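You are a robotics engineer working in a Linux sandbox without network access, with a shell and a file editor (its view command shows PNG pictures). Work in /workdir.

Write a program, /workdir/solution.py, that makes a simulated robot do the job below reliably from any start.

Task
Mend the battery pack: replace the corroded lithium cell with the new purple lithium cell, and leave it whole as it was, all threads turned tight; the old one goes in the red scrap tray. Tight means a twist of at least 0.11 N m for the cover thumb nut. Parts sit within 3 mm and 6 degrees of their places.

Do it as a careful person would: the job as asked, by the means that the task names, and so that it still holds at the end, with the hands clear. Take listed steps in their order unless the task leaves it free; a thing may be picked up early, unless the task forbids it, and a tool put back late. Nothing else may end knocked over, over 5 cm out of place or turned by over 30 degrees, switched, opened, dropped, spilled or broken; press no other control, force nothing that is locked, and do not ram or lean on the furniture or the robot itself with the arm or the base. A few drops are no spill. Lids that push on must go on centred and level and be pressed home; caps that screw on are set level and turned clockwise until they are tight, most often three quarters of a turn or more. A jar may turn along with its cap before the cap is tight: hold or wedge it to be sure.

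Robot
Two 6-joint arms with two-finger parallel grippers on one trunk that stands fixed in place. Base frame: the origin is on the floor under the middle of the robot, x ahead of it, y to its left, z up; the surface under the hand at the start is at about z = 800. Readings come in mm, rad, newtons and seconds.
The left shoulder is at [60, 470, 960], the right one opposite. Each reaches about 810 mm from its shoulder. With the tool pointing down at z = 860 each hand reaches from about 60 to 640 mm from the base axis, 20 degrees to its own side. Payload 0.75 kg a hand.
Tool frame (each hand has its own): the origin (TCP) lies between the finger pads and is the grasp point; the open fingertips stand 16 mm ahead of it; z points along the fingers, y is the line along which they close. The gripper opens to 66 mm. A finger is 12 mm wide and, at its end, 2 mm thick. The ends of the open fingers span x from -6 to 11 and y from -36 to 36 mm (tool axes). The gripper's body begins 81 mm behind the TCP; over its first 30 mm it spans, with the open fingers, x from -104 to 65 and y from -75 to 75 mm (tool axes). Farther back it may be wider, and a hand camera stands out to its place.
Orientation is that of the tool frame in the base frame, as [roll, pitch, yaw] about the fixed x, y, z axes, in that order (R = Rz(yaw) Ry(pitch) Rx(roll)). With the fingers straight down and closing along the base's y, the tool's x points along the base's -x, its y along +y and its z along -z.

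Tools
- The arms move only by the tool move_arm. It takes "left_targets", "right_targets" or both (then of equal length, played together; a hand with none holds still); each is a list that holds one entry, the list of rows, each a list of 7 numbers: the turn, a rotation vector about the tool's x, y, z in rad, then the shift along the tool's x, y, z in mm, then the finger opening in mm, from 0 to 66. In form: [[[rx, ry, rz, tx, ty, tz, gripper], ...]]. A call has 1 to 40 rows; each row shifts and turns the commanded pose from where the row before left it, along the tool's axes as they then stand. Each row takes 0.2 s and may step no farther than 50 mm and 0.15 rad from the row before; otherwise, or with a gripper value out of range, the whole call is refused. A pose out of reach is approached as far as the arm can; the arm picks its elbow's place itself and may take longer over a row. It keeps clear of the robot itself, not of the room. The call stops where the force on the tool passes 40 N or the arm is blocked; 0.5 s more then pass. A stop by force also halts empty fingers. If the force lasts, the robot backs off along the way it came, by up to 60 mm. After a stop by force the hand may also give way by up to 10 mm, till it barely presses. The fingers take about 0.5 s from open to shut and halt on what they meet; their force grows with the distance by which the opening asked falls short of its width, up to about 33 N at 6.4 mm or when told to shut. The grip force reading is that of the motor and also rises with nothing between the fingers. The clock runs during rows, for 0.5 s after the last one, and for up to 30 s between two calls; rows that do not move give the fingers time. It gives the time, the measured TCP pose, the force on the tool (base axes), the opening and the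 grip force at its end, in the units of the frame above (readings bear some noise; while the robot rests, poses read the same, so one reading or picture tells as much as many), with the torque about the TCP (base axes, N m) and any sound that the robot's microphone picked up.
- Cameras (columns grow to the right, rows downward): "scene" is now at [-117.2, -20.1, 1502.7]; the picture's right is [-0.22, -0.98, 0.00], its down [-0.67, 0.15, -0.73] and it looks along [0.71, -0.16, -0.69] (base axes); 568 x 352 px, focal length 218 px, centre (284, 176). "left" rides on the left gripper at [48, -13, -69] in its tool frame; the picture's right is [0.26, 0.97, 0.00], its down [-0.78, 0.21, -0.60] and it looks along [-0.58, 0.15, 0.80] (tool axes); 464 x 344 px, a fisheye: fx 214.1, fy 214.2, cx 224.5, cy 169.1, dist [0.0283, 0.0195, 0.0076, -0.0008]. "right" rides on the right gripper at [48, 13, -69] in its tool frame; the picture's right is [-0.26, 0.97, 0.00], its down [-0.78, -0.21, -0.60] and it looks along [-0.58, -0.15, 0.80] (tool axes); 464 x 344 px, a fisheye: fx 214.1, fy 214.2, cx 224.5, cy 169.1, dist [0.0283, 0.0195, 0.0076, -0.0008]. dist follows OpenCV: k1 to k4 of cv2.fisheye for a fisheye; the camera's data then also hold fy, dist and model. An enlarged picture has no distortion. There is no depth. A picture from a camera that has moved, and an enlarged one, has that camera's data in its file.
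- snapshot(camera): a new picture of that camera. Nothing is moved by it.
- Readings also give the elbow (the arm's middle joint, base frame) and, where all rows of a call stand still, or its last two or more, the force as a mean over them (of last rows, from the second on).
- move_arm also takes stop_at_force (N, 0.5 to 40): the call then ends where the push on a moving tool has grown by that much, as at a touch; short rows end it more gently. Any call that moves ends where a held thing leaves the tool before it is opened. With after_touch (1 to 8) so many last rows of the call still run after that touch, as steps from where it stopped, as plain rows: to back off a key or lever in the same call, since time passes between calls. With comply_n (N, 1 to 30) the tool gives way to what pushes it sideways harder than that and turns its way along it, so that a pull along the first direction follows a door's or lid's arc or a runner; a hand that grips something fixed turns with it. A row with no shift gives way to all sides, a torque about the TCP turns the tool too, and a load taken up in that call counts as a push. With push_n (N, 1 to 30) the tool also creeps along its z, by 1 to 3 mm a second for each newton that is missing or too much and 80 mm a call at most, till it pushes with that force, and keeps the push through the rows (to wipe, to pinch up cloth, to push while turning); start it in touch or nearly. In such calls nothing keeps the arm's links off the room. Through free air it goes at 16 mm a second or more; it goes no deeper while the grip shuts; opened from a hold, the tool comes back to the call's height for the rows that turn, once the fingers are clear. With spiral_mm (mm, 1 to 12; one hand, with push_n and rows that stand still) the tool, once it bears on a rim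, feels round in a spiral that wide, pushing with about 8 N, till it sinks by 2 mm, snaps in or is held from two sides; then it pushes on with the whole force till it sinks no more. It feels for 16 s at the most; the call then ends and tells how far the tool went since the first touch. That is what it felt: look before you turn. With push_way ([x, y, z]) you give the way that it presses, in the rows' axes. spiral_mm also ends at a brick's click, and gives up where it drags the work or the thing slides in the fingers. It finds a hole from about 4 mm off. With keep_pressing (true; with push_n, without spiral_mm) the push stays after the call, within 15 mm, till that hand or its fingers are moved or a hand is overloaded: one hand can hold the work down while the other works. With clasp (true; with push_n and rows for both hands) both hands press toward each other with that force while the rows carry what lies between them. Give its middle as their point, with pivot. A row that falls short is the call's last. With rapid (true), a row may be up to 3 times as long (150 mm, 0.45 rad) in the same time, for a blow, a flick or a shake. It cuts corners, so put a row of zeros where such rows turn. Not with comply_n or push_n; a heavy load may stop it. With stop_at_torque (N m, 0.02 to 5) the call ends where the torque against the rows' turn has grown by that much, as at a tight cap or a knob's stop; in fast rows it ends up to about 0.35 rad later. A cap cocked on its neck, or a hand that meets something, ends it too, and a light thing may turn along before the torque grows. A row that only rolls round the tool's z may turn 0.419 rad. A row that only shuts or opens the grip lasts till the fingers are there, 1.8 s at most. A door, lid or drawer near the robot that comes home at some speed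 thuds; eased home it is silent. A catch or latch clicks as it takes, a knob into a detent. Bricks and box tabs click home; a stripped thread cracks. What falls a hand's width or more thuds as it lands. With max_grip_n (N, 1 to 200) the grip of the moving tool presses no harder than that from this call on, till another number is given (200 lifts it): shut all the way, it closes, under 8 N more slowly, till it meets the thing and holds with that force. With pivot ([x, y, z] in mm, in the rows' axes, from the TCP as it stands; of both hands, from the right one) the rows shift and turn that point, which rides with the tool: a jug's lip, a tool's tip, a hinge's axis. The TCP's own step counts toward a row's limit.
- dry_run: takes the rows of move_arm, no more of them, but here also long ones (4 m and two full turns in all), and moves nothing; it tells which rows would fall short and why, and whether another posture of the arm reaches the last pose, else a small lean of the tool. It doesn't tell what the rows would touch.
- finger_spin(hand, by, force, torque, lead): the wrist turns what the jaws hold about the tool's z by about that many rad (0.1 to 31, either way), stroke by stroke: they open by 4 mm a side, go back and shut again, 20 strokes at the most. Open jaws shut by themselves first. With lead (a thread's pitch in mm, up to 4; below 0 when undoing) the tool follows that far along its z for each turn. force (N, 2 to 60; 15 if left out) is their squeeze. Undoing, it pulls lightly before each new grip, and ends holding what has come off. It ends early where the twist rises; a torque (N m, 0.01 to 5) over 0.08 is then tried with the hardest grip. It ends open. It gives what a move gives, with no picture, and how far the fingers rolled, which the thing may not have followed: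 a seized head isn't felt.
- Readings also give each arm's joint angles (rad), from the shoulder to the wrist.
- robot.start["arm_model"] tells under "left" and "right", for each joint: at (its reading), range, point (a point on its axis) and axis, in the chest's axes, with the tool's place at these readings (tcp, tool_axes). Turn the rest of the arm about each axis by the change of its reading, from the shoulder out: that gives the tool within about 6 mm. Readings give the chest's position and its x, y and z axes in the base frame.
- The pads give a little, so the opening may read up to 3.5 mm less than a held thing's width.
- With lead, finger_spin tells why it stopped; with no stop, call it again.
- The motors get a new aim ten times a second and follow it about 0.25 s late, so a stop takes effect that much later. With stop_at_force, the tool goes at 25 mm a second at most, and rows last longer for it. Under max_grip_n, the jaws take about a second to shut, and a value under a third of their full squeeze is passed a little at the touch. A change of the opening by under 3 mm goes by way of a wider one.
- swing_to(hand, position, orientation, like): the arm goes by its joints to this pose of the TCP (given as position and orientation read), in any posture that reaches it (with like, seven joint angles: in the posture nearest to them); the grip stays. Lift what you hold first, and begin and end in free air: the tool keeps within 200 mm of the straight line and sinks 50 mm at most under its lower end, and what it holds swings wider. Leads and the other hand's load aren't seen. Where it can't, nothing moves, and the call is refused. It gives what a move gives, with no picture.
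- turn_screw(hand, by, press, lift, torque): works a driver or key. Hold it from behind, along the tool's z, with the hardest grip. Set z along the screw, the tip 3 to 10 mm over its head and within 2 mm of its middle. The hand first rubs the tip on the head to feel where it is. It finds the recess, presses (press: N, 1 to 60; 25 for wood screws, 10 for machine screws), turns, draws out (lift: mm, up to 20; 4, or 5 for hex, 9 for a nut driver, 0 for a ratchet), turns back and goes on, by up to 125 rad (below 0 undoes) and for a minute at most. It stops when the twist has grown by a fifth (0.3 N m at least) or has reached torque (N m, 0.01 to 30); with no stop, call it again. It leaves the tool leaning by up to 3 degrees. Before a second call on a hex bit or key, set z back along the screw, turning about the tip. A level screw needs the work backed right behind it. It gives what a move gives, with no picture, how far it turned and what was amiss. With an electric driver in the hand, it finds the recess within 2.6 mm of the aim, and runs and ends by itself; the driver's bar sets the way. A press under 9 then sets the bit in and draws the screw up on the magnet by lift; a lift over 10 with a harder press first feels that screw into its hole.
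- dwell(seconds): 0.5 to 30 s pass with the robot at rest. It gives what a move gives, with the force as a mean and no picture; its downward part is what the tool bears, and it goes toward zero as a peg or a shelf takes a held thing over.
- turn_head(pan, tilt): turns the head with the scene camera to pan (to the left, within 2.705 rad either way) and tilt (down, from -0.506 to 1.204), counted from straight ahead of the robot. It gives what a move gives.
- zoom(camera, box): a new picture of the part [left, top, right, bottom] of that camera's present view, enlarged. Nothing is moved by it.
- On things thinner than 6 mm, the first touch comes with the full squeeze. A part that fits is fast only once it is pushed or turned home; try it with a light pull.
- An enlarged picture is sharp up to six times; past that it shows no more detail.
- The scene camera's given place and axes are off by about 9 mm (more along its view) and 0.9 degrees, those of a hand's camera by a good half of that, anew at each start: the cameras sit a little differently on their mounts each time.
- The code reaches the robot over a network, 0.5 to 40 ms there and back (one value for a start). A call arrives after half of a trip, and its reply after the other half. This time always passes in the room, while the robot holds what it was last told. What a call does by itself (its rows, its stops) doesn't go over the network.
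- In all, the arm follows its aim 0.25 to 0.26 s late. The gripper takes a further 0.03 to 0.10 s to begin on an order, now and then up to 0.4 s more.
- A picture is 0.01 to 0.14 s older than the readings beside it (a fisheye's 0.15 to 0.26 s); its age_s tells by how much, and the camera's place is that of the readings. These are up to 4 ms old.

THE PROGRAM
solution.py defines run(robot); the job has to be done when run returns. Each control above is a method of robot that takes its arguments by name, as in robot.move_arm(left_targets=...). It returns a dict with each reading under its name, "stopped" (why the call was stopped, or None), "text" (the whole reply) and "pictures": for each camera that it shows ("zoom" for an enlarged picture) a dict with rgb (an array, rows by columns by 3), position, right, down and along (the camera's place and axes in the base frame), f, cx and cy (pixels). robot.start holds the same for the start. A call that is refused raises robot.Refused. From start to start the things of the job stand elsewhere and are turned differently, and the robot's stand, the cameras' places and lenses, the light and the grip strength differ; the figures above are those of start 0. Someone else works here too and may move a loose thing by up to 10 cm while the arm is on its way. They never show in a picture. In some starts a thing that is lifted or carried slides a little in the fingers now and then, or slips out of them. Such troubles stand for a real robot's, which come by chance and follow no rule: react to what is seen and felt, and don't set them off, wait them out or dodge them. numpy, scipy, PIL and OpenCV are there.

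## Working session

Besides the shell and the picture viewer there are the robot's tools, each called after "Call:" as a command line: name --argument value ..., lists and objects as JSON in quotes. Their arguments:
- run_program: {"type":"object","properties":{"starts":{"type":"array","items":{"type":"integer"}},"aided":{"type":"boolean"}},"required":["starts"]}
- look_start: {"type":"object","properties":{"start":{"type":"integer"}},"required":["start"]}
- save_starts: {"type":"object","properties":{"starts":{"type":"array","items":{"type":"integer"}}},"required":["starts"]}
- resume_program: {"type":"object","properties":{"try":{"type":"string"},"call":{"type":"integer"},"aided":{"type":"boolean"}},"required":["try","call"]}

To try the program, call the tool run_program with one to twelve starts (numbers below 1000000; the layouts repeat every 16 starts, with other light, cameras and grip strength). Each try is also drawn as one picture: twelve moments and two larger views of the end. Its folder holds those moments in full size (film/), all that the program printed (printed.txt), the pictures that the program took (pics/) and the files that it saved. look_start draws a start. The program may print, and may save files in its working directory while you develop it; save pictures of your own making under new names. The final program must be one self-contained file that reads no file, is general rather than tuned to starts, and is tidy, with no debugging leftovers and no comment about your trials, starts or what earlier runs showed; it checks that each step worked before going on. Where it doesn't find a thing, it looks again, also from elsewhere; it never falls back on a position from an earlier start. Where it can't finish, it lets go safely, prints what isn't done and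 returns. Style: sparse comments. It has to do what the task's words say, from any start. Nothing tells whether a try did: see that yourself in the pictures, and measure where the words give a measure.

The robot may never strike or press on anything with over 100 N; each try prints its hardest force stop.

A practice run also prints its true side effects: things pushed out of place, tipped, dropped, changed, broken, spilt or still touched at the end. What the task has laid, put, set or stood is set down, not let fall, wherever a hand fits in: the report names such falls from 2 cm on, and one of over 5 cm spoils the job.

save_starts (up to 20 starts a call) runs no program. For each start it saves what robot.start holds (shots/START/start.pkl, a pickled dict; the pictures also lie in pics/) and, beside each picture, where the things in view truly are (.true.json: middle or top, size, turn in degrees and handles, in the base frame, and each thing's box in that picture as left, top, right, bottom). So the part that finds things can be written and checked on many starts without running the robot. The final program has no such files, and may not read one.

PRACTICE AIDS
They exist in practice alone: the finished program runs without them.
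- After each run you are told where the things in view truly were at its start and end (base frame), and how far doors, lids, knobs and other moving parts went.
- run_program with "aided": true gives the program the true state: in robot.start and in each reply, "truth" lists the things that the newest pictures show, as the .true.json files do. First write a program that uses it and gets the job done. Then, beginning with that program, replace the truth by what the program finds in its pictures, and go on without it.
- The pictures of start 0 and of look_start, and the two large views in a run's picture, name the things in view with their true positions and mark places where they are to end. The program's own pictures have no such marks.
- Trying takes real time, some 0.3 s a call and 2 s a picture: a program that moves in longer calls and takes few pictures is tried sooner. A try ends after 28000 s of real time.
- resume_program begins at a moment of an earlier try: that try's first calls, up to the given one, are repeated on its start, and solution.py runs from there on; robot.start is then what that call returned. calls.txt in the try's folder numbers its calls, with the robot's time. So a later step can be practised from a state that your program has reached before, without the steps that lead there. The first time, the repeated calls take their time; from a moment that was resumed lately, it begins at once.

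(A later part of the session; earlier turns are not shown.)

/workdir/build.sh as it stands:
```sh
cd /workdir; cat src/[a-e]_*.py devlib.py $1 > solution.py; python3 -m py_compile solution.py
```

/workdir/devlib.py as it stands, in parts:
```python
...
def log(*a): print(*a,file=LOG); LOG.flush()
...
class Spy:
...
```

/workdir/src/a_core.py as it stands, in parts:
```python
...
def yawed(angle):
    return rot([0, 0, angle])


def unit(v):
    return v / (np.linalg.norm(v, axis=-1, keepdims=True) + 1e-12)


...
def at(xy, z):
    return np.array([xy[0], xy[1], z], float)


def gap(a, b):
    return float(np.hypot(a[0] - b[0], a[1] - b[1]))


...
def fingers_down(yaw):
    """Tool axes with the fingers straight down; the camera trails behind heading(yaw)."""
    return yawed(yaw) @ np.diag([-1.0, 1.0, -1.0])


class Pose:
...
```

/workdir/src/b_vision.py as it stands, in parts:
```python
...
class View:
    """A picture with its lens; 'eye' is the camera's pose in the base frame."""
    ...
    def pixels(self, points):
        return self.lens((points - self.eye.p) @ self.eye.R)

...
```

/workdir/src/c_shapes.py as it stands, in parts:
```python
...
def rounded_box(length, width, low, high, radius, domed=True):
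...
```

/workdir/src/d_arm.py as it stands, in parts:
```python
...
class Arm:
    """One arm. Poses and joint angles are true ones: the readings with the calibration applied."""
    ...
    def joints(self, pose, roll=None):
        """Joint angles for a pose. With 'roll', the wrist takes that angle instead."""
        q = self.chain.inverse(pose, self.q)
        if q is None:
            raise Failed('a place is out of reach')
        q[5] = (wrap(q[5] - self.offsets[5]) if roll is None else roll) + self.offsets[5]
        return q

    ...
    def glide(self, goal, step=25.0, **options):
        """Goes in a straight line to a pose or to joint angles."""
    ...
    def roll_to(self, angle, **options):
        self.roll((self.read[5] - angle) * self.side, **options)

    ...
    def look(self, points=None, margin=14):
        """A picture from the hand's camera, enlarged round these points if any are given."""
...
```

```bash
cd /workdir && cat runs/016_start12/log.txt | cut -c1-3000; cat mm.py; nproc; free -g; python3 -c "import cv2,scipy,numpy;print(cv2.__version__,scipy.__version__,numpy.__version__)"
```

```text
['stopped', 'text', 't', 'left_position', 'left_orientation', 'left_ft_force', 'left_mean force', 'left_wrist_torque', 'left_opening', 'left_grip_force', 'left_joint angles', 'left_elbow', 'right_position', 'right_orientation', 'right_ft_force', 'right_mean force', 'right_wrist_torque', 'right_opening', 'right_grip_force', 'right_joint angles', 'right_elbow', "left joints allow a turn about the tool's z of", 'chest position', 'chest axes', 'head pan, tilt', 'truth', 'pictures', 'arm_model']
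[-0.11 -0.23  0.19]
14.9
[('tery case', [319.0, 162.0, 849.0], -78.0, 0), ('act board', [319.0, 162.0, 919.0], -77.0, 0), ('are board', [495.0, 295.0, 804.0], -113.0, 0)]
[400.66 217.16 821.18]
[{'name': 'battery case', 'centre': [319.0, 162.0, 849.0], 'size': [122.0, 46.0, 98.0], 'yaw': -78.0, 'tilt': 0, 'foot_top_z': [800.0, 898.0]}, {'name': 'purple lithium cell', 'centre': [314.0, 185.0, 838.0], 'size': [18.0, 18.0, 65.0], 'yaw': -79.0, 'tilt': 0, 'foot_top_z': [806.0, 871.0]}, {'name': 'purple lithium cell', 'centre': [413.0, 71.0, 832.0], 'size': [18.0, 18.0, 65.0], 'yaw': 27.0, 'tilt': 0, 'foot_top_z': [800.0, 865.0]}, {'name': 'purple lithium cell', 'centre': [324.0, 138.0, 838.0], 'size': [18.0, 18.0, 65.0], 'yaw': -78.0, 'tilt': 0, 'foot_top_z': [806.0, 871.0]}, {'name': 'blue contact board', 'centre': [409.0, 222.0, 807.0], 'size': [108.0, 32.0, 14.0], 'yaw': -77.0, 'tilt': 0, 'foot_top_z': [800.0, 814.0]}, {'name': 'orange battery cover', 'centre': [317.0, 313.0, 823.0], 'size': [122.0, 46.0, 47.0], 'yaw': -78.0, 'tilt': 0, 'foot_top_z': [800.0, 847.0]}, {'name': 'cover thumb nut', 'centre': [253.0, 193.0, 805.0], 'size': [18.0, 18.0, 11.0], 'yaw': 149.0, 'tilt': 0, 'foot_top_z': [800.0, 811.0]}, {'name': 'cover thumb nut', 'centre': [247.0, 142.0, 805.0], 'size': [18.0, 18.0, 11.0], 'yaw': 139.0, 'tilt': 0, 'foot_top_z': [800.0, 811.0]}, {'name': 'corroded lithium cell', 'centre': [319.0, 161.0, 838.0], 'size': [18.0, 18.0, 65.0], 'yaw': -78.0, 'tilt': 0, 'foot_top_z': [806.0, 871.0]}, {'name': 'red scrap tray', 'top': [319.0, -94.0, 804.0], 'size': [94.0, 79.0], 'yaw': 25.0}, {'name': 'parts scale tare button', 'centre': [524.0, 75.0, 819.0], 'handles': [[524.0, 75.0, 821.0]], 'moves': 'slides', 'axis': [0.0, 0.0, -1.0], 'now': -0.0, 'shut_open': [0.0, 2.0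]}, {'name': 'purple spare board', 'centre': [495.0, 295.0, 804.0], 'size': [36.0, 22.0, 9.0], 'yaw': -113.0, 'tilt': 0, 'foot_top_z': [800.0, 809.0]}, {'name': 'red scrap tray', 'centre': [319.0, -94.0, 812.0], 'size': [100.0, 85.0, 25.0], 'yaw': 25.0, 'tilt': 0, 'foot_top_z': [800.0, 825.0]}, {'name': 'pliers', 'centre': [581.0, 229.0, 807.0], 'size': [147.0, 34.0, 13.0], 'yaw': 2.0, 'tilt': 1, 'foot_top_z': [799.0, 814.0], 'handles': [[546.0, 234.0, 806.0]]}, {'name': 'silver rechargeable cell', 'centre': [540.0, 330.0, 807.0], 'size': [14.0, 14.0, 50.0], 'yaw': 169.0, 'tilt': 90, 'foot_top_z': [800.0, 813.0]}, {'name': 'parts scale', 'centre': [610.0, 130.0, 809.0], 'size': [170.0, 220.0, 18.0], 'yaw': -90.0, 'tilt': 0, 'foot_top_z': [800.0, 818.0]}]
import sys,cv2,numpy as np
# usage: mm.py out ncols height files...
out,n,H=sys.argv[1],int(sys.argv[2]),int(sys.argv[3]); fs=sys.argv[4:]
ims=[]
for f in fs:
    im=cv2.imread(f); s=H/im.shape[0]; im=cv2.resize(im,None,fx=s,fy=s,interpolation=cv2.INTER_AREA if s<1 else cv2.INTER_CUBIC)[:H]
    cv2.putText(im,f.split('/')[-1][:-4],(3,14),0,0.5,(0,255,255),1); ims.append(im)
rows=[np.hstack(ims[i:i+n]) for i in range(0,len(ims),n)]
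W=max(r.shape[1] for r in rows)
cv2.imwrite(out,np.vstack([np.pad(r,((0,0),(0,W-r.shape[1]),(0,0))) for r in rows]))
2
               total        used        free      shared  buff/cache   available
Mem:               3           0           3           0           0           3
Swap:              0           0           0
4.12.0 1.16.1 2.3.5
```

```bash
cd /workdir && python3 mm.py pics/m0.png 4 330 runs/016_start12/pics/{330,334,341,344,347,351,355,361}_zoom.png && python3 - <<'E'
import cv2,numpy as np
ims=[]
for s in range(16):
    im=cv2.imread(f'shots/{s}/pics/000_scene.png'); 
    im=im[140:300,130:400]; im=cv2.resize(im,None,fx=1.7,fy=1.7,interpolation=cv2.INTER_CUBIC); cv2.putText(im,str(s),(3,14),0,0.5,(0,255,255),1); ims.append(im)
cv2.imwrite('pics/m1.png',np.vstack([np.hstack(ims[i:i+4]) for i in range(0,16,4)]))
E
```

```text
(no output)
```

View /workdir/pics/m0.png

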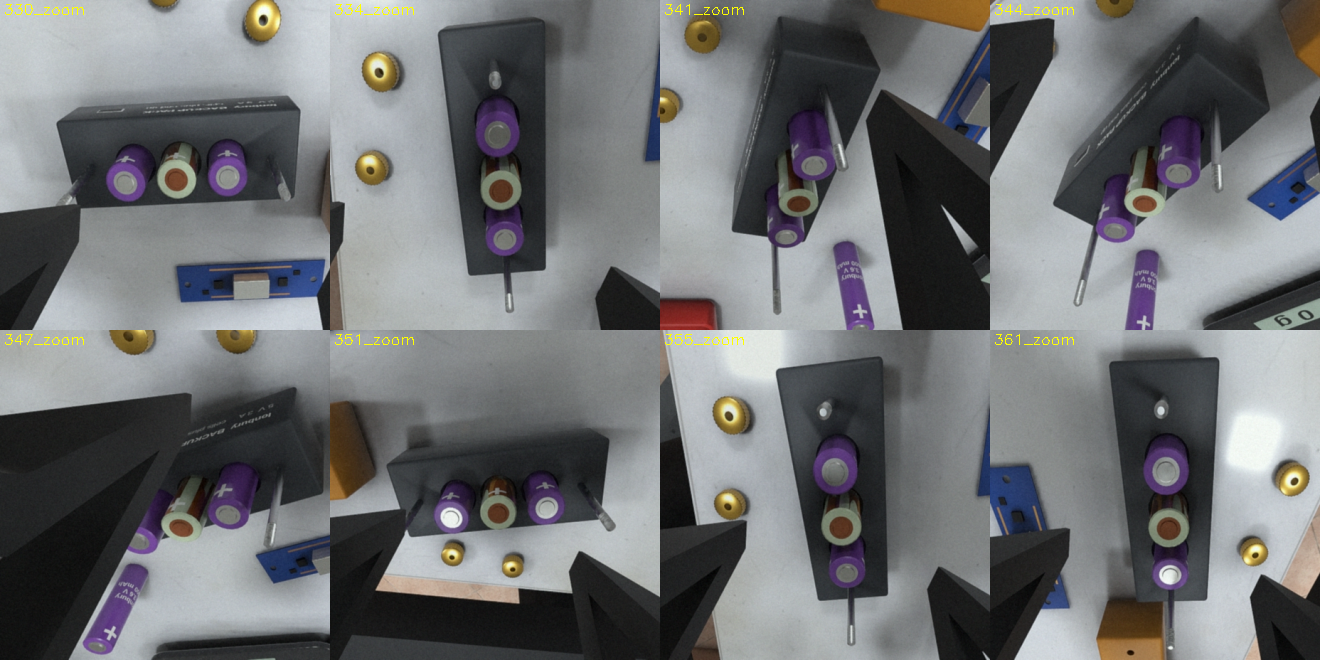

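View /workdir/pics/m1.png

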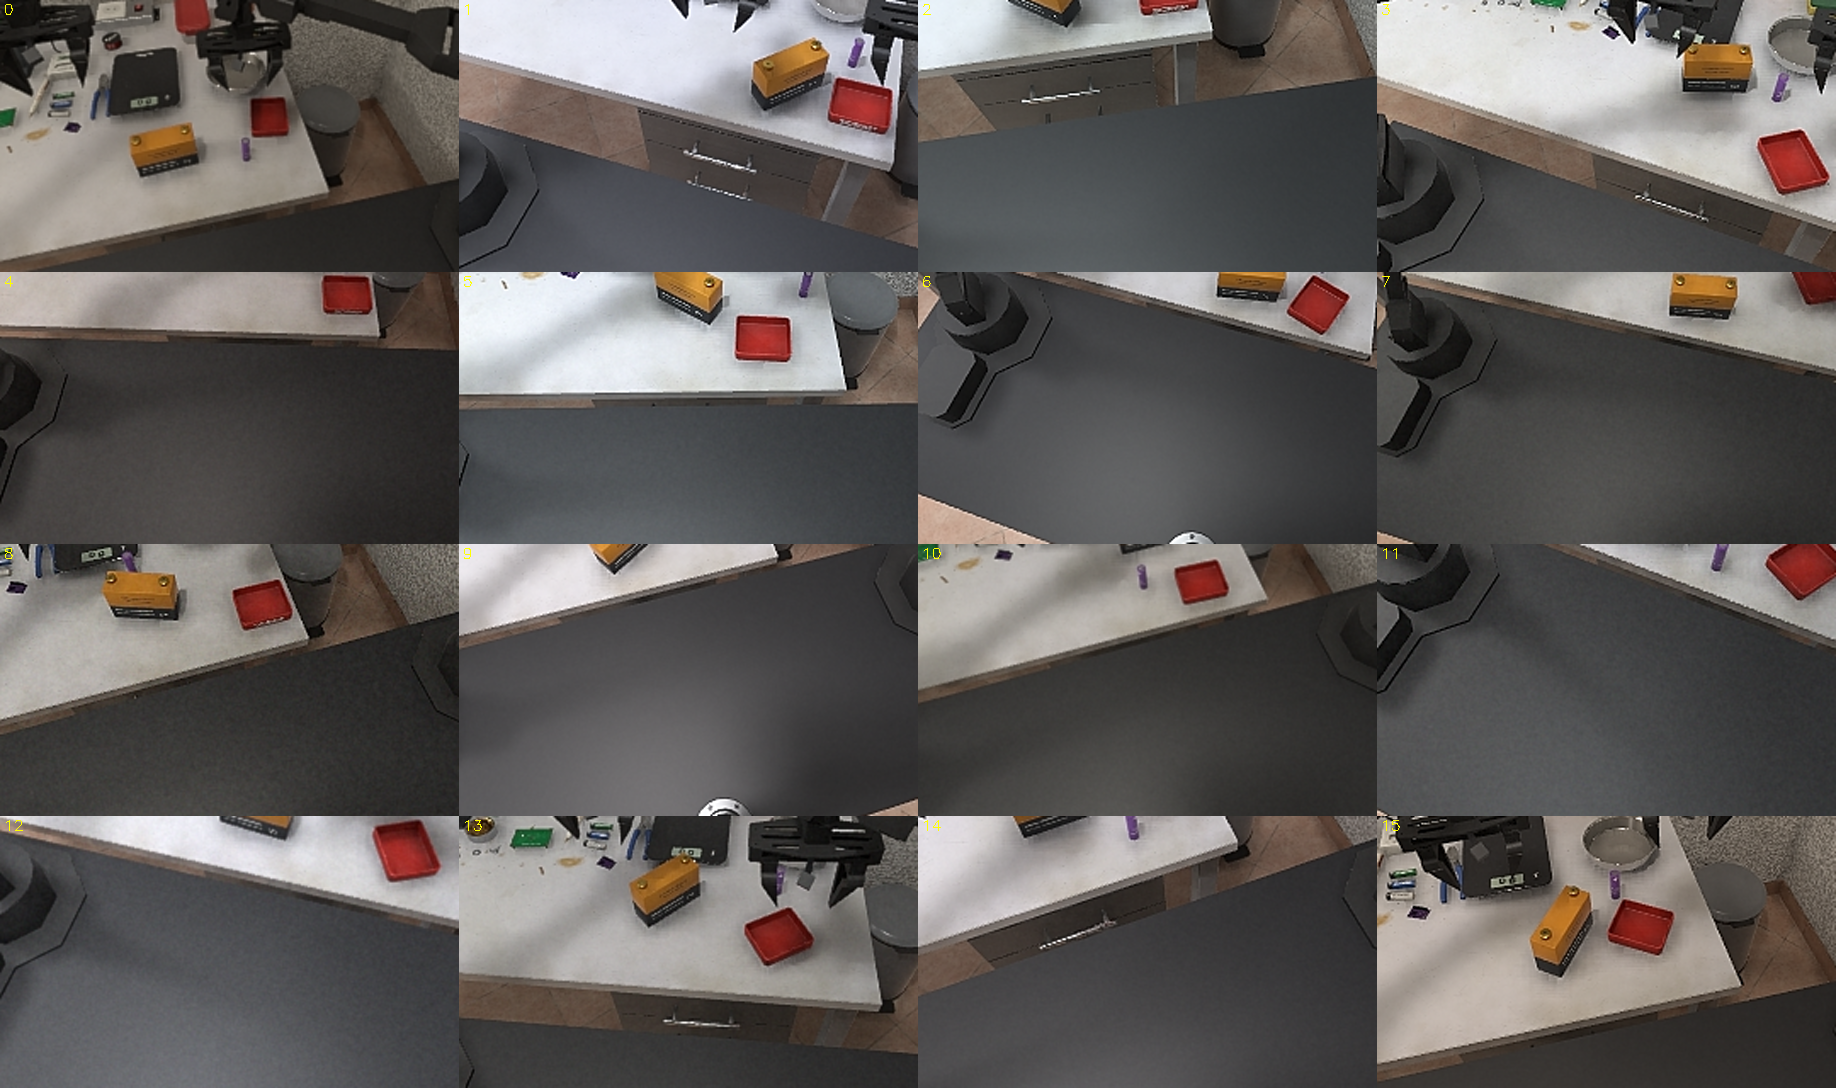

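```bash
cd /workdir && cat > d4.py <<'E'
def stance(arm,xy,z,back=0):
    out=unit(at(xy,0)-at(arm.chain.shoulder,0)); return Pose(at(xy,z)-out*back,fingers_down(np.arctan2(out[1],out[0])))
def pk(data): return [{k:(x if k not in('eye','tool') else (x.p,x.R)) if k!='rgb' else x.astype(np.uint8) for k,x in v.__dict__.items() if k!='layers'} for v in data]
def run(robot):
    robot=Spy(robot)
    arms={h:Arm(robot,h) for h in('left','right')}
    for a in arms.values(): a.glide(Pose([250,a.side*380,1050],fingers_down(0)),step=40)
    r=robot.turn_head(pan=0,tilt=0.9); log(list(r['pictures']))
    wide=View(robot.snapshot(camera='scene')['pictures']['scene'])
    px=wide.pixels(np.array([[x,y,z] for x in(200,640) for y in(-350,420) for z in (800,900)]))
    box=np.r_[px.min(0),px.max(0)].astype(int).tolist(); log(box)
    zoom=View(robot.zoom(camera='scene',box=box)['pictures']['zoom']); log(zoom.rgb.shape,zoom.focal)
    truth=robot.truth
    T={t['name']:t for t in truth if 'centre' in t}; tray=T['red scrap tray']; c=np.array(tray['centre'])
    pose=Pose(at(c,800),yawed(np.radians(tray['yaw']))); box=pose(rounded_box(100,85,0,25,5))
    arm=arms['right']; arm.asked=45.; views=[]
    far=max(0,gap(c,arm.chain.shoulder)-540)
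    for back,z,rolls in ((15+far,975,(2.4,0.8,-0.8,-2.4)),(60+far,950,(-1.0,1.0))):
        arm.glide(arm.joints(stance(arm,c,z,back),arm.read[5]))
        for r in rolls:
            arm.roll_to(r); views.append(arm.look())
    pickle.dump(dict(scene=pk([wide,zoom]),tray=pk(views),truth=truth,start=dict(robot.start)),open('data.pkl','wb'))
E
sh build.sh d4.py
```

```text
(no output)
```

Call:
run_program --starts '[16,17,18,19,20,21,22,23]' --aided true

```text
start 16: the program ran to its end; ended at 25 s after 25 calls; force stops 0; side effects: none; picture: runs/018_start16/film.png
truly, at the start (base frame, mm): battery case middle [356.0, 79.0, 849.0], turned -86.0 degrees; purple lithium cell middle [330.0, -83.0, 832.0], turned 130.0 degrees; orange battery cover middle [356.0, 79.0, 865.0], turned -86.0 degrees; cover thumb nut middle [353.0, 125.0, 894.0], turned -86.0 degrees; cover thumb nut middle [360.0, 32.0, 894.0], turned -86.0 degrees; red scrap tray top [421.0, -153.0, 804.0], turned -9.0 degrees; red scrap tray middle [421.0, -153.0, 812.0], turned -9.0 degrees; purple spare board middle [495.0, 295.0, 804.0], turned -113.0 degrees; steel parts dish middle [570.0, -100.0, 821.0], turned -90.0 degrees; silver rechargeable cell middle [540.0, 330.0, 807.0], turned 169.0 degrees; pliers middle [581.0, 229.0, 807.0], turned 2.0 degrees; blue rechargeable cell middle [570.0, 330.0, 807.0], turned 174.0 degrees; parts scale middle [610.0, 130.0, 809.0], turned -90.0 degrees; green rechargeable cell middle [600.0, 330.0, 807.0], turned -180.0 degrees; flux pen middle [604.0, 387.0, 807.0], turned -97.0 degrees; circuit board with a cold joint middle [550.0, 470.0, 806.0], turned -84.0 degrees
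truly, at the end (base frame, mm): battery case middle [356.0, 79.0, 849.0], turned -86.0 degrees; purple lithium cell middle [330.0, -83.0, 832.0], turned 130.0 degrees; orange battery cover middle [356.0, 79.0, 865.0], turned -86.0 degrees; cover thumb nut middle [353.0, 125.0, 894.0], turned -86.0 degrees; cover thumb nut middle [360.0, 32.0, 894.0], turned -86.0 degrees; red scrap tray top [421.0, -153.0, 804.0], turned -9.0 degrees; red scrap tray middle [421.0, -153.0, 812.0], turned -9.0 degrees; steel parts dish middle [570.0, -100.0, 821.0], turned -90.0 degrees; parts scale tare button middle [524.0, 75.0, 819.0], slid to -0.0 (shut 0.0, open 2.0); purple spare board middle [495.0, 295.0, 804.0], turned -113.0 degrees; silver rechargeable cell middle [540.0, 330.0, 807.0], turned 169.0 degrees; wing nut middle [508.0, 535.0, 807.0], turned -50.0 degrees; sponge middle [740.0, -140.0, 816.0]; circuit board with a cold joint middle [550.0, 470.0, 806.0], turned -84.0 degrees; blue rechargeable cell middle [570.0, 330.0, 807.0], turned 174.0 degrees; parts scale middle [610.0, 130.0, 809.0], turned -90.0 degrees
truly, parts that move: parts scale tare button slides from 0 (shut) to 2 (open) mm: -0 at the start, -0 to -0 on the way, -0 at the end

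start 17: the program ran to its end; ended at 26 s after 25 calls; force stops 0; side effects: none; picture: runs/018_start17/film.png
truly, at the start (base frame, mm): battery case middle [414.0, 64.0, 849.0], turned -45.0 degrees; purple lithium cell middle [510.0, -42.0, 832.0], turned 21.0 degrees; orange battery cover middle [414.0, 64.0, 865.0], turned -45.0 degrees; cover thumb nut middle [381.0, 98.0, 894.0], turned -45.0 degrees; cover thumb nut middle [447.0, 31.0, 894.0], turned -45.0 degrees; red scrap tray top [410.0, -65.0, 804.0], turned -90.0 degrees; red scrap tray middle [410.0, -65.0, 812.0], turned -90.0 degrees; parts scale tare button middle [624.0, 175.0, 819.0], slid to -0.0 (shut 0.0, open 2.0); steel parts dish middle [670.0, 0.0, 821.0], turned -90.0 degrees; purple spare board middle [595.0, 395.0, 804.0], turned -113.0 degrees; pliers middle [681.0, 329.0, 807.0], turned 2.0 degrees; parts scale middle [710.0, 230.0, 809.0], turned -90.0 degrees
truly, at the end (base frame, mm): battery case middle [414.0, 64.0, 849.0], turned -45.0 degrees; purple lithium cell middle [510.0, -42.0, 832.0], turned 21.0 degrees; orange battery cover middle [414.0, 64.0, 865.0], turned -45.0 degrees; cover thumb nut middle [381.0, 98.0, 894.0], turned -45.0 degrees; cover thumb nut middle [447.0, 31.0, 894.0], turned -45.0 degrees; red scrap tray top [410.0, -65.0, 804.0], turned -90.0 degrees; red scrap tray middle [410.0, -65.0, 812.0], turned -90.0 degrees; steel parts dish middle [670.0, 0.0, 821.0], turned -90.0 degrees; parts scale tare button middle [624.0, 175.0, 819.0], slid to -0.0 (shut 0.0, open 2.0); purple spare board middle [595.0, 395.0, 804.0], turned -113.0 degrees
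truly, parts that move: parts scale tare button slides from 0 (shut) to 2 (open) mm: -0 at the start, -0 to -0 on the way, -0 at the end

start 18: the program ran to its end; ended at 26 s after 25 calls; force stops 0; side effects: none; picture: runs/018_start18/film.png
truly, at the start (base frame, mm): battery case middle [417.0, 147.0, 849.0], turned -126.0 degrees; purple lithium cell middle [450.0, 44.0, 832.0], turned -66.0 degrees; orange battery cover middle [417.0, 147.0, 865.0], turned -126.0 degrees; cover thumb nut middle [445.0, 185.0, 894.0], turned -126.0 degrees; cover thumb nut middle [390.0, 109.0, 894.0], turned -126.0 degrees; red scrap tray top [410.0, -65.0, 804.0], turned -90.0 degrees; red scrap tray middle [410.0, -65.0, 812.0], turned -90.0 degrees; parts scale tare button middle [624.0, 175.0, 819.0], slid to -0.0 (shut 0.0, open 2.0); purple spare board middle [595.0, 395.0, 804.0], turned -113.0 degrees; pliers middle [681.0, 328.0, 807.0], turned 2.0 degrees; silver rechargeable cell middle [640.0, 430.0, 807.0], turned 169.0 degrees; parts scale middle [710.0, 230.0, 809.0], turned -90.0 degrees; blue rechargeable cell middle [670.0, 430.0, 807.0], turned 174.0 degrees; green rechargeable cell middle [700.0, 430.0, 807.0], turned 180.0 degrees
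truly, at the end (base frame, mm): battery case middle [417.0, 147.0, 849.0], turned -126.0 degrees; purple lithium cell middle [450.0, 44.0, 832.0], turned -66.0 degrees; orange battery cover middle [417.0, 147.0, 865.0], turned -126.0 degrees; cover thumb nut middle [445.0, 185.0, 894.0], turned -126.0 degrees; cover thumb nut middle [390.0, 109.0, 894.0], turned -126.0 degrees; red scrap tray top [410.0, -65.0, 804.0], turned -90.0 degrees; red scrap tray middle [410.0, -65.0, 812.0], turned -90.0 degrees; steel parts dish middle [670.0, 0.0, 821.0], turned -90.0 degrees; parts scale tare button middle [624.0, 175.0, 819.0], slid to -0.0 (shut 0.0, open 2.0); purple spare board middle [595.0, 395.0, 804.0], turned -113.0 degrees
truly, parts that move: parts scale tare button slides from 0 (shut) to 2 (open) mm: -0 at the start, -0 to -0 on the way, -0 at the end

start 19: the program ran to its end; ended at 26 s after 25 calls; force stops 0; side effects: none; picture: runs/018_start19/film.png
truly, at the start (base frame, mm): battery case middle [480.0, 101.0, 849.0], turned -71.0 degrees; purple lithium cell middle [485.0, -22.0, 832.0], turned 144.0 degrees; orange battery cover middle [480.0, 101.0, 865.0], turned -71.0 degrees; cover thumb nut middle [465.0, 145.0, 894.0], turned -71.0 degrees; cover thumb nut middle [494.0, 56.0, 894.0], turned -71.0 degrees; red scrap tray top [348.0, -66.0, 804.0], turned 33.0 degrees; red scrap tray middle [348.0, -66.0, 812.0], turned 33.0 degrees; purple spare board middle [545.0, 345.0, 804.0], turned -113.0 degrees; pliers middle [631.0, 278.0, 807.0], turned 2.0 degrees; parts scale middle [660.0, 180.0, 809.0], turned -90.0 degrees; steel parts dish middle [620.0, -50.0, 821.0], turned -90.0 degrees; blue rechargeable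 cell middle [620.0, 380.0, 807.0], turned 174.0 degrees
truly, at the end (base frame, mm): battery case middle [480.0, 101.0, 849.0], turned -71.0 degrees; purple lithium cell middle [485.0, -22.0, 832.0], turned 144.0 degrees; orange battery cover middle [480.0, 101.0, 865.0], turned -71.0 degrees; cover thumb nut middle [465.0, 145.0, 894.0], turned -71.0 degrees; cover thumb nut middle [494.0, 56.0, 894.0], turned -71.0 degrees; red scrap tray top [348.0, -66.0, 804.0], turned 33.0 degrees; red scrap tray middle [348.0, -66.0, 812.0], turned 33.0 degrees; steel parts dish middle [620.0, -50.0, 821.0], turned -90.0 degrees; parts scale tare button middle [574.0, 125.0, 819.0], slid to -0.0 (shut 0.0, open 2.0); purple spare board middle [545.0, 345.0, 804.0], turned -113.0 degrees; silver rechargeable cell middle [590.0, 380.0, 807.0], turned 169.0 degrees; blue rechargeable cell middle [620.0, 380.0, 807.0], turned 174.0 degrees
truly, parts that move: parts scale tare button slides from 0 (shut) to 2 (open) mm: -0 at the start, -0 to -0 on the way, -0 at the end

start 20: the program ran to its end; ended at 25 s after 25 calls; force stops 0; side effects: none; picture: runs/018_start20/film.png
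truly, at the start (base frame, mm): battery case middle [419.0, -77.0, 849.0], turned -99.0 degrees; purple lithium cell middle [388.0, -175.0, 832.0], turned -150.0 degrees; orange battery cover middle [419.0, -77.0, 865.0], turned -99.0 degrees; cover thumb nut middle [426.0, -31.0, 894.0], turned -99.0 degrees; cover thumb nut middle [412.0, -124.0, 894.0], turned -99.0 degrees; red scrap tray top [310.0, -165.0, 804.0], turned -90.0 degrees; red scrap tray middle [310.0, -165.0, 812.0], turned -90.0 degrees; parts scale tare button middle [524.0, 75.0, 819.0], slid to -0.0 (shut 0.0, open 2.0); steel parts dish middle [570.0, -100.0, 821.0], turned -90.0 degrees; parts scale middle [610.0, 130.0, 809.0], turned -90.0 degrees; pliers middle [581.0, 229.0, 807.0], turned 2.0 degrees; purple spare board middle [495.0, 295.0, 804.0], turned -113.0 degrees; silver rechargeable cell middle [540.0, 330.0, 807.0], turned 169.0 degrees; blue rechargeable cell middle [570.0, 330.0, 807.0], turned 174.0 degrees; green rechargeable cell middle [600.0, 330.0, 807.0], turned 180.0 degrees
truly, at the end (base frame, mm): battery case middle [419.0, -77.0, 849.0], turned -99.0 degrees; purple lithium cell middle [388.0, -175.0, 832.0], turned -150.0 degrees; orange battery cover middle [419.0, -77.0, 865.0], turned -99.0 degrees; cover thumb nut middle [426.0, -31.0, 894.0], turned -99.0 degrees; cover thumb nut middle [412.0, -124.0, 894.0], turned -99.0 degrees; red scrap tray top [310.0, -165.0, 804.0], turned -90.0 degrees; red scrap tray middle [310.0, -165.0, 812.0], turned -90.0 degrees; steel parts dish middle [570.0, -100.0, 821.0], turned -90.0 degrees; purple spare board middle [495.0, 295.0, 804.0], turned -113.0 degrees; silver rechargeable cell middle [540.0, 330.0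, 807.0], turned 169.0 degrees; wing nut middle [508.0, 535.0, 807.0], turned -50.0 degrees; parts scale tare button middle [524.0, 75.0, 819.0], slid to -0.0 (shut 0.0, open 2.0); circuit board with a cold joint middle [550.0, 470.0, 806.0], turned -84.0 degrees; blue rechargeable cell middle [570.0, 330.0, 807.0], turned 174.0 degrees; green rechargeable cell middle [600.0, 330.0, 807.0], turned 180.0 degrees; pliers middle [581.0, 229.0, 807.0], turned 2.0 degrees
truly, parts that move: parts scale tare button slides from 0 (shut) to 2 (open) mm: -0 at the start, -0 to -0 on the way, -0 at the end

start 21: the program ran to its end; ended at 27 s after 25 calls; force stops 0; side effects: none; picture: runs/018_start21/film.png
truly, at the start (base frame, mm): battery case middle [410.0, 46.0, 849.0], turned -123.0 degrees; purple lithium cell middle [432.0, -180.0, 832.0], turned -22.0 degrees; orange battery cover middle [410.0, 46.0, 865.0], turned -123.0 degrees; cover thumb nut middle [435.0, 85.0, 894.0], turned -123.0 degrees; cover thumb nut middle [384.0, 6.0, 894.0], turned -123.0 degrees; red scrap tray top [320.0, -90.0, 804.0], turned 86.0 degrees; red scrap tray middle [320.0, -90.0, 812.0], turned 86.0 degrees; steel parts dish middle [570.0, -100.0, 821.0], turned -90.0 degrees; purple spare board middle [495.0, 295.0, 804.0], turned -113.0 degrees; pliers middle [581.0, 229.0, 807.0], turned 2.0 degrees; parts scale middle [610.0, 130.0, 809.0], turned -90.0 degrees
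truly, at the end (base frame, mm): battery case middle [410.0, 46.0, 849.0], turned -123.0 degrees; purple lithium cell middle [432.0, -180.0, 832.0], turned -22.0 degrees; orange battery cover middle [410.0, 46.0, 865.0], turned -123.0 degrees; cover thumb nut middle [435.0, 85.0, 894.0], turned -123.0 degrees; cover thumb nut middle [384.0, 6.0, 894.0], turned -123.0 degrees; red scrap tray top [320.0, -90.0, 804.0], turned 86.0 degrees; red scrap tray middle [320.0, -90.0, 812.0], turned 86.0 degrees; steel parts dish middle [570.0, -100.0, 821.0], turned -90.0 degrees; parts scale tare button middle [524.0, 75.0, 819.0], slid to -0.0 (shut 0.0, open 2.0); purple spare board middle [495.0, 295.0, 804.0], turned -113.0 degrees; silver rechargeable cell middle [540.0, 330.0, 807.0], turned 169.0 degrees; wing nut middle [508.0, 535.0, 807.0], turned -50.0 degrees; circuit board with a cold joint middle [550.0, 470.0, 806.0], turned -84.0 degrees; blue rechargeable cell middle [570.0, 330.0, 807.0], turned 174.0 degrees; green rechargeable cell middle [600.0, 330.0, 807.0], turned -180.0 degrees; pliers middle [581.0, 229.0, 807.0], turned 2.0 degrees
truly, parts that move: parts scale tare button slides from 0 (shut) to 2 (open) mm: -0 at the start, -0 to -0 on the way, -0 at the end

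start 22: the program ran to its end; ended at 27 s after 25 calls; force stops 0; side effects: none; picture: runs/018_start22/film.png
truly, at the start (base frame, mm): battery case middle [291.0, 28.0, 849.0], turned -80.0 degrees; purple lithium cell middle [389.0, -114.0, 832.0], turned 85.0 degrees; orange battery cover middle [291.0, 28.0, 865.0], turned -80.0 degrees; cover thumb nut middle [283.0, 75.0, 894.0], turned -80.0 degrees; cover thumb nut middle [299.0, -18.0, 894.0], turned -80.0 degrees; red scrap tray top [292.0, -115.0, 804.0], turned -21.0 degrees; red scrap tray middle [292.0, -115.0, 812.0], turned -21.0 degrees; parts scale tare button middle [524.0, 75.0, 819.0], slid to -0.0 (shut 0.0, open 2.0); purple spare board middle [495.0, 295.0, 804.0], turned -113.0 degrees; steel parts dish middle [570.0, -100.0, 821.0], turned -90.0 degrees; pliers middle [581.0, 229.0, 807.0], turned 2.0 degrees; parts scale middle [610.0, 130.0, 809.0], turned -90.0 degrees; silver rechargeable cell middle [540.0, 330.0, 807.0], turned 169.0 degrees
truly, at the end (base frame, mm): battery case middle [291.0, 28.0, 849.0], turned -80.0 degrees; purple lithium cell middle [389.0, -114.0, 832.0], turned 85.0 degrees; orange battery cover middle [291.0, 28.0, 865.0], turned -80.0 degrees; cover thumb nut middle [283.0, 75.0, 894.0], turned -80.0 degrees; cover thumb nut middle [299.0, -18.0, 894.0], turned -80.0 degrees; red scrap tray top [292.0, -115.0, 804.0], turned -21.0 degrees; red scrap tray middle [292.0, -115.0, 812.0], turned -21.0 degrees; steel parts dish middle [570.0, -100.0, 821.0], turned -90.0 degrees; purple spare board middle [495.0, 295.0, 804.0], turned -113.0 degrees; parts scale tare button middle [524.0, 75.0, 819.0], slid to -0.0 (shut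 0.0, open 2.0); silver rechargeable cell middle [540.0, 330.0, 807.0], turned 169.0 degrees; wing nut middle [508.0, 535.0, 807.0], turned -50.0 degrees; circuit board with a cold joint middle [550.0, 470.0, 806.0], turned -84.0 degrees; blue rechargeable cell middle [570.0, 330.0, 807.0], turned 174.0 degrees; green rechargeable cell middle [600.0, 330.0, 807.0], turned -180.0 degrees; pliers middle [581.0, 229.0, 807.0], turned 2.0 degrees
truly, parts that move: parts scale tare button slides from 0 (shut) to 2 (open) mm: -0 at the start, -0 to -0 on the way, -0 at the end

start 23: the program ran to its end; ended at 25 s after 25 calls; force stops 0; side effects: none; picture: runs/018_start23/film.png
truly, at the start (base frame, mm): battery case middle [289.0, 10.0, 849.0], turned -80.0 degrees; purple lithium cell middle [441.0, -70.0, 832.0], turned 52.0 degrees; orange battery cover middle [289.0, 10.0, 865.0], turned -80.0 degrees; cover thumb nut middle [281.0, 56.0, 894.0], turned -80.0 degrees; cover thumb nut middle [297.0, -36.0, 894.0], turned -80.0 degrees; red scrap tray top [414.0, -226.0, 804.0], turned 24.0 degrees; red scrap tray middle [414.0, -226.0, 812.0], turned 24.0 degrees; purple spare board middle [495.0, 195.0, 804.0], turned -113.0 degrees; silver rechargeable cell middle [540.0, 230.0, 807.0], turned 169.0 degrees; pliers middle [581.0, 129.0, 807.0], turned 2.0 degrees; blue rechargeable cell middle [570.0, 230.0, 807.0], turned 174.0 degrees; steel parts dish middle [570.0, -200.0, 821.0], turned -90.0 degrees; parts scale middle [610.0, 30.0, 809.0], turned -90.0 degrees; green rechargeable cell middle [600.0, 230.0, 807.0], turned -180.0 degrees; flux pen middle [604.0, 287.0, 807.0], turned -97.0 degrees; circuit board with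 a cold joint middle [550.0, 370.0, 806.0], turned -84.0 degrees
truly, at the end (base frame, mm): battery case middle [289.0, 10.0, 849.0], turned -80.0 degrees; purple lithium cell middle [441.0, -70.0, 832.0], turned 52.0 degrees; orange battery cover middle [289.0, 10.0, 865.0], turned -80.0 degrees; cover thumb nut middle [281.0, 56.0, 894.0], turned -80.0 degrees; cover thumb nut middle [297.0, -36.0, 894.0], turned -80.0 degrees; red scrap tray top [414.0, -226.0, 804.0], turned 24.0 degrees; red scrap tray middle [414.0, -226.0, 812.0], turned 24.0 degrees; steel parts dish middle [570.0, -200.0, 821.0], turned -90.0 degrees; parts scale tare button middle [524.0, -25.0, 819.0], slid to -0.0 (shut 0.0, open 2.0); wing nut middle [508.0, 435.0, 807.0], turned -50.0 degrees; large nut middle [488.0, 510.0, 803.0], turned -90.0 degrees; large washer middle [503.0, 475.0, 801.0], turned -10.0 degrees; circuit board with a cold joint middle [550.0, 370.0, 806.0], turned -84.0 degrees; purple spare board middle [495.0, 195.0, 804.0], turned -113.0 degrees; sponge middle [740.0, -240.0, 816.0]; brass wool tip cleaner middle [560.0, 485.0, 814.0], turned -90.0 degrees
truly, parts that move: parts scale tare button slides from 0 (shut) to 2 (open) mm: -0 at the start, -0 to -0 on the way, -0 at the end
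```

Call:
run_program --starts '[26,30,31,24]' --aided true

```text
start 26: the program ran to its end; ended at 25 s after 25 calls; force stops 0; side effects: none; picture: runs/019_start26/film.png
truly, at the start (base frame, mm): battery case middle [444.0, -121.0, 849.0], turned -89.0 degrees; purple lithium cell middle [325.0, -87.0, 832.0], turned -143.0 degrees; orange battery cover middle [444.0, -121.0, 865.0], turned -89.0 degrees; cover thumb nut middle [443.0, -74.0, 894.0], turned -89.0 degrees; cover thumb nut middle [446.0, -168.0, 894.0], turned -89.0 degrees; red scrap tray top [293.0, -205.0, 804.0], turned 88.0 degrees; parts scale tare button middle [524.0, -25.0, 819.0], slid to -0.0 (shut 0.0, open 2.0); red scrap tray middle [293.0, -205.0, 812.0], turned 88.0 degrees; steel parts dish middle [570.0, -200.0, 821.0], turned -90.0 degrees; purple spare board middle [495.0, 195.0, 804.0], turned -113.0 degrees; pliers middle [581.0, 129.0, 807.0], turned 2.0 degrees; parts scale middle [610.0, 30.0, 809.0], turned -90.0 degrees; silver rechargeable cell middle [540.0, 230.0, 807.0], turned 169.0 degrees; blue rechargeable cell middle [570.0, 230.0, 807.0], turned 174.0 degrees; sponge middle [740.0, -240.0, 816.0]
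truly, at the end (base frame, mm): battery case middle [444.0, -121.0, 849.0], turned -89.0 degrees; purple lithium cell middle [325.0, -87.0, 832.0], turned -143.0 degrees; orange battery cover middle [444.0, -121.0, 865.0], turned -89.0 degrees; cover thumb nut middle [443.0, -74.0, 894.0], turned -89.0 degrees; cover thumb nut middle [446.0, -168.0, 894.0], turned -89.0 degrees; red scrap tray top [293.0, -205.0, 804.0], turned 88.0 degrees; red scrap tray middle [293.0, -205.0, 812.0], turned 88.0 degrees; steel parts dish middle [570.0, -200.0, 821.0], turned -90.0 degrees; wing nut middle [508.0, 435.0, 807.0], turned -50.0 degrees; large nut middle [488.0, 510.0, 803.0], turned -90.0 degrees; large washer middle [503.0, 475.0, 801.0], turned -10.0 degrees; parts scale tare button middle [524.0, -25.0, 819.0], slid to -0.0 (shut 0.0, open 2.0); circuit board with a cold joint middle [550.0, 370.0, 806.0], turned -84.0 degrees; purple spare board middle [495.0, 195.0, 804.0], turned -113.0 degrees; brass wool tip cleaner middle [560.0, 485.0, 814.0], turned -90.0 degrees; silver rechargeable cell middle [540.0, 230.0, 807.0], turned 169.0 degrees
truly, parts that move: parts scale tare button slides from 0 (shut) to 2 (open) mm: -0 at the start, -0 to -0 on the way, -0 at the end

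start 30: the program ran to its end; ended at 26 s after 25 calls; force stops 0; side effects: none; picture: runs/019_start30/film.png
truly, at the start (base frame, mm): battery case middle [429.0, -8.0, 849.0], turned -88.0 degrees; purple lithium cell middle [344.0, -122.0, 832.0], turned 130.0 degrees; orange battery cover middle [429.0, -8.0, 865.0], turned -88.0 degrees; cover thumb nut middle [427.0, 39.0, 894.0], turned -88.0 degrees; red scrap tray top [433.0, -183.0, 804.0], turned 15.0 degrees; red scrap tray middle [433.0, -183.0, 812.0], turned 15.0 degrees; parts scale tare button middle [574.0, 25.0, 819.0], slid to -0.0 (shut 0.0, open 2.0); steel parts dish middle [620.0, -150.0, 821.0], turned -90.0 degrees; purple spare board middle [545.0, 245.0, 804.0], turned -113.0 degrees; pliers middle [631.0, 179.0, 807.0], turned 2.0 degrees
truly, at the end (base frame, mm): battery case middle [429.0, -8.0, 849.0], turned -88.0 degrees; purple lithium cell middle [344.0, -122.0, 832.0], turned 130.0 degrees; orange battery cover middle [429.0, -8.0, 865.0], turned -88.0 degrees; cover thumb nut middle [427.0, 39.0, 894.0], turned -88.0 degrees; cover thumb nut middle [431.0, -55.0, 894.0], turned -88.0 degrees; red scrap tray top [433.0, -183.0, 804.0], turned 15.0 degrees; red scrap tray middle [433.0, -183.0, 812.0], turned 15.0 degrees; steel parts dish middle [620.0, -150.0, 821.0], turned -90.0 degrees; parts scale tare button middle [574.0, 25.0, 819.0], slid to -0.0 (shut 0.0, open 2.0); wing nut middle [558.0, 485.0, 807.0], turned -50.0 degrees; purple spare board middle [545.0, 245.0, 804.0], turned -113.0 degrees; large washer middle [553.0, 525.0, 801.0], turned -10.0 degrees; sponge middle [790.0, -190.0, 816.0]; parts scale middle [660.0,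 80.0, 809.0], turned -90.0 degrees; circuit board with a cold joint middle [600.0, 420.0, 806.0], turned -84.0 degrees; silver rechargeable cell middle [590.0, 280.0, 807.0], turned 169.0 degrees
truly, parts that move: parts scale tare button slides from 0 (shut) to 2 (open) mm: -0 at the start, -0 to -0 on the way, -0 at the end

start 31: the program ran to its end; ended at 26 s after 25 calls; force stops 0; side effects: none; picture: runs/019_start31/film.png
truly, at the start (base frame, mm): battery case middle [362.0, -10.0, 849.0], turned -35.0 degrees; purple lithium cell middle [455.0, -117.0, 832.0], turned -90.0 degrees; orange battery cover middle [362.0, -10.0, 865.0], turned -35.0 degrees; cover thumb nut middle [324.0, 17.0, 894.0], turned -35.0 degrees; cover thumb nut middle [400.0, -37.0, 894.0], turned -35.0 degrees; red scrap tray top [365.0, -145.0, 804.0], turned 58.0 degrees; red scrap tray middle [365.0, -145.0, 812.0], turned 58.0 degrees; parts scale tare button middle [524.0, 25.0, 819.0], slid to -0.0 (shut 0.0, open 2.0); steel parts dish middle [570.0, -150.0, 821.0], turned -90.0 degrees; purple spare board middle [495.0, 245.0, 804.0], turned -113.0 degrees; pliers middle [581.0, 179.0, 807.0], turned 2.0 degrees; silver rechargeable cell middle [540.0, 280.0, 807.0], turned 169.0 degrees; parts scale middle [610.0, 80.0, 809.0], turned -90.0 degrees; blue rechargeable cell middle [570.0, 280.0, 807.0], turned 174.0 degrees
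truly, at the end (base frame, mm): battery case middle [362.0, -10.0, 849.0], turned -35.0 degrees; purple lithium cell middle [455.0, -117.0, 832.0], turned -90.0 degrees; orange battery cover middle [362.0, -10.0, 865.0], turned -35.0 degrees; cover thumb nut middle [324.0, 17.0, 894.0], turned -35.0 degrees; cover thumb nut middle [400.0, -37.0, 894.0], turned -35.0 degrees; red scrap tray top [365.0, -145.0, 804.0], turned 58.0 degrees; red scrap tray middle [365.0, -145.0, 812.0], turned 58.0 degrees; steel parts dish middle [570.0, -150.0, 821.0], turned -90.0 degrees; parts scale tare button middle [524.0, 25.0, 819.0], slid to -0.0 (shut 0.0, open 2.0); wing nut middle [508.0, 485.0, 807.0], turned -50.0 degrees; purple spare board middle [495.0, 245.0, 804.0], turned -113.0 degrees; large washer middle [503.0, 525.0, 801.0], turned -10.0 degrees; circuit board with a cold joint middle [550.0, 420.0, 806.0], turned -84.0 degrees; silver rechargeable cell middle [540.0, 280.0, 807.0], turned 169.0 degrees; parts scale middle [610.0, 80.0, 809.0], turned -90.0 degrees; blue rechargeable cell middle [570.0, 280.0, 807.0], turned 174.0 degrees
truly, parts that move: parts scale tare button slides from 0 (shut) to 2 (open) mm: -0 at the start, -0 to -0 on the way, -0 at the end

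start 24: the program ran to its end; ended at 25 s after 25 calls; force stops 0; side effects: none; picture: runs/019_start24/film.png
truly, at the start (base frame, mm): battery case middle [369.0, 48.0, 849.0], turned -110.0 degrees; purple lithium cell middle [462.0, 64.0, 832.0], turned 10.0 degrees; orange battery cover middle [369.0, 48.0, 865.0], turned -110.0 degrees; cover thumb nut middle [384.0, 92.0, 894.0], turned -110.0 degrees; cover thumb nut middle [353.0, 3.0, 894.0], turned -110.0 degrees; red scrap tray top [310.0, -165.0, 804.0], turned -90.0 degrees; red scrap tray middle [310.0, -165.0, 812.0], turned -90.0 degrees; purple spare board middle [495.0, 295.0, 804.0], turned -113.0 degrees; pliers middle [581.0, 229.0, 807.0], turned 2.0 degrees; silver rechargeable cell middle [540.0, 330.0, 807.0], turned 169.0 degrees; steel parts dish middle [570.0, -100.0, 821.0], turned -90.0 degrees; blue rechargeable cell middle [570.0, 330.0, 807.0], turned 174.0 degrees; parts scale middle [610.0, 130.0, 809.0], turned -90.0 degrees; green rechargeable cell middle [600.0, 330.0, 807.0], turned 180.0 degrees; flux pen middle [604.0, 387.0, 807.0], turned -97.0 degrees; circuit board with a cold joint middle [550.0, 470.0, 806.0], turned -84.0 degrees
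truly, at the end (base frame, mm): battery case middle [369.0, 48.0, 849.0], turned -110.0 degrees; purple lithium cell middle [462.0, 64.0, 832.0], turned 10.0 degrees; orange battery cover middle [369.0, 48.0, 865.0], turned -110.0 degrees; cover thumb nut middle [384.0, 92.0, 894.0], turned -110.0 degrees; cover thumb nut middle [353.0, 3.0, 894.0], turned -110.0 degrees; red scrap tray top [310.0, -165.0, 804.0], turned -90.0 degrees; red scrap tray middle [310.0, -165.0, 812.0], turned -90.0 degrees; steel parts dish middle [570.0, -100.0, 821.0], turned -90.0 degrees; purple spare board middle [495.0, 295.0, 804.0], turned -113.0 degrees; silver rechargeable cell middle [540.0, 330.0, 807.0], turned 169.0 degrees; wing nut middle [508.0, 535.0, 807.0], turned -50.0 degrees; circuit board with a cold joint middle [550.0, 470.0, 806.0], turned -84.0 degrees; parts scale tare button middle [524.0, 75.0, 819.0], slid to -0.0 (shut 0.0, open 2.0); blue rechargeable cell middle [570.0, 330.0, 807.0], turned 174.0 degrees; large nut middle [488.0, 610.0, 803.0], turned -90.0 degrees; green rechargeable cell middle [600.0, 330.0, 807.0], turned 180.0 degrees
truly, parts that move: parts scale tare button slides from 0 (shut) to 2 (open) mm: -0 at the start, -0 to -0 on the way, -0 at the end
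```

```bash
cd /workdir && cat runs/018_start16/log.txt; ls runs/018_start16/pics; python3 mm.py pics/m0.png 3 380 $(for s in 018_start16 018_start17 018_start19 018_start20 018_start22 018_start23 019_start26 019_start30 019_start31; do ls runs/$s/pics/*zoom.png; done)
```

```text
[]
[131, 116, 409, 233]
(352, 568, 3) [490.6 490.6]
000_left.json
000_left.png
000_right.json
000_right.png
000_scene.json
000_scene.png
004_scene.json
004_scene.png
005_zoom.json
005_zoom.png
010_right.json
010_right.png
013_right.json
013_right.png
017_right.json
017_right.png
020_right.json
020_right.png
025_right.json
025_right.png
028_right.json
028_right.png
```

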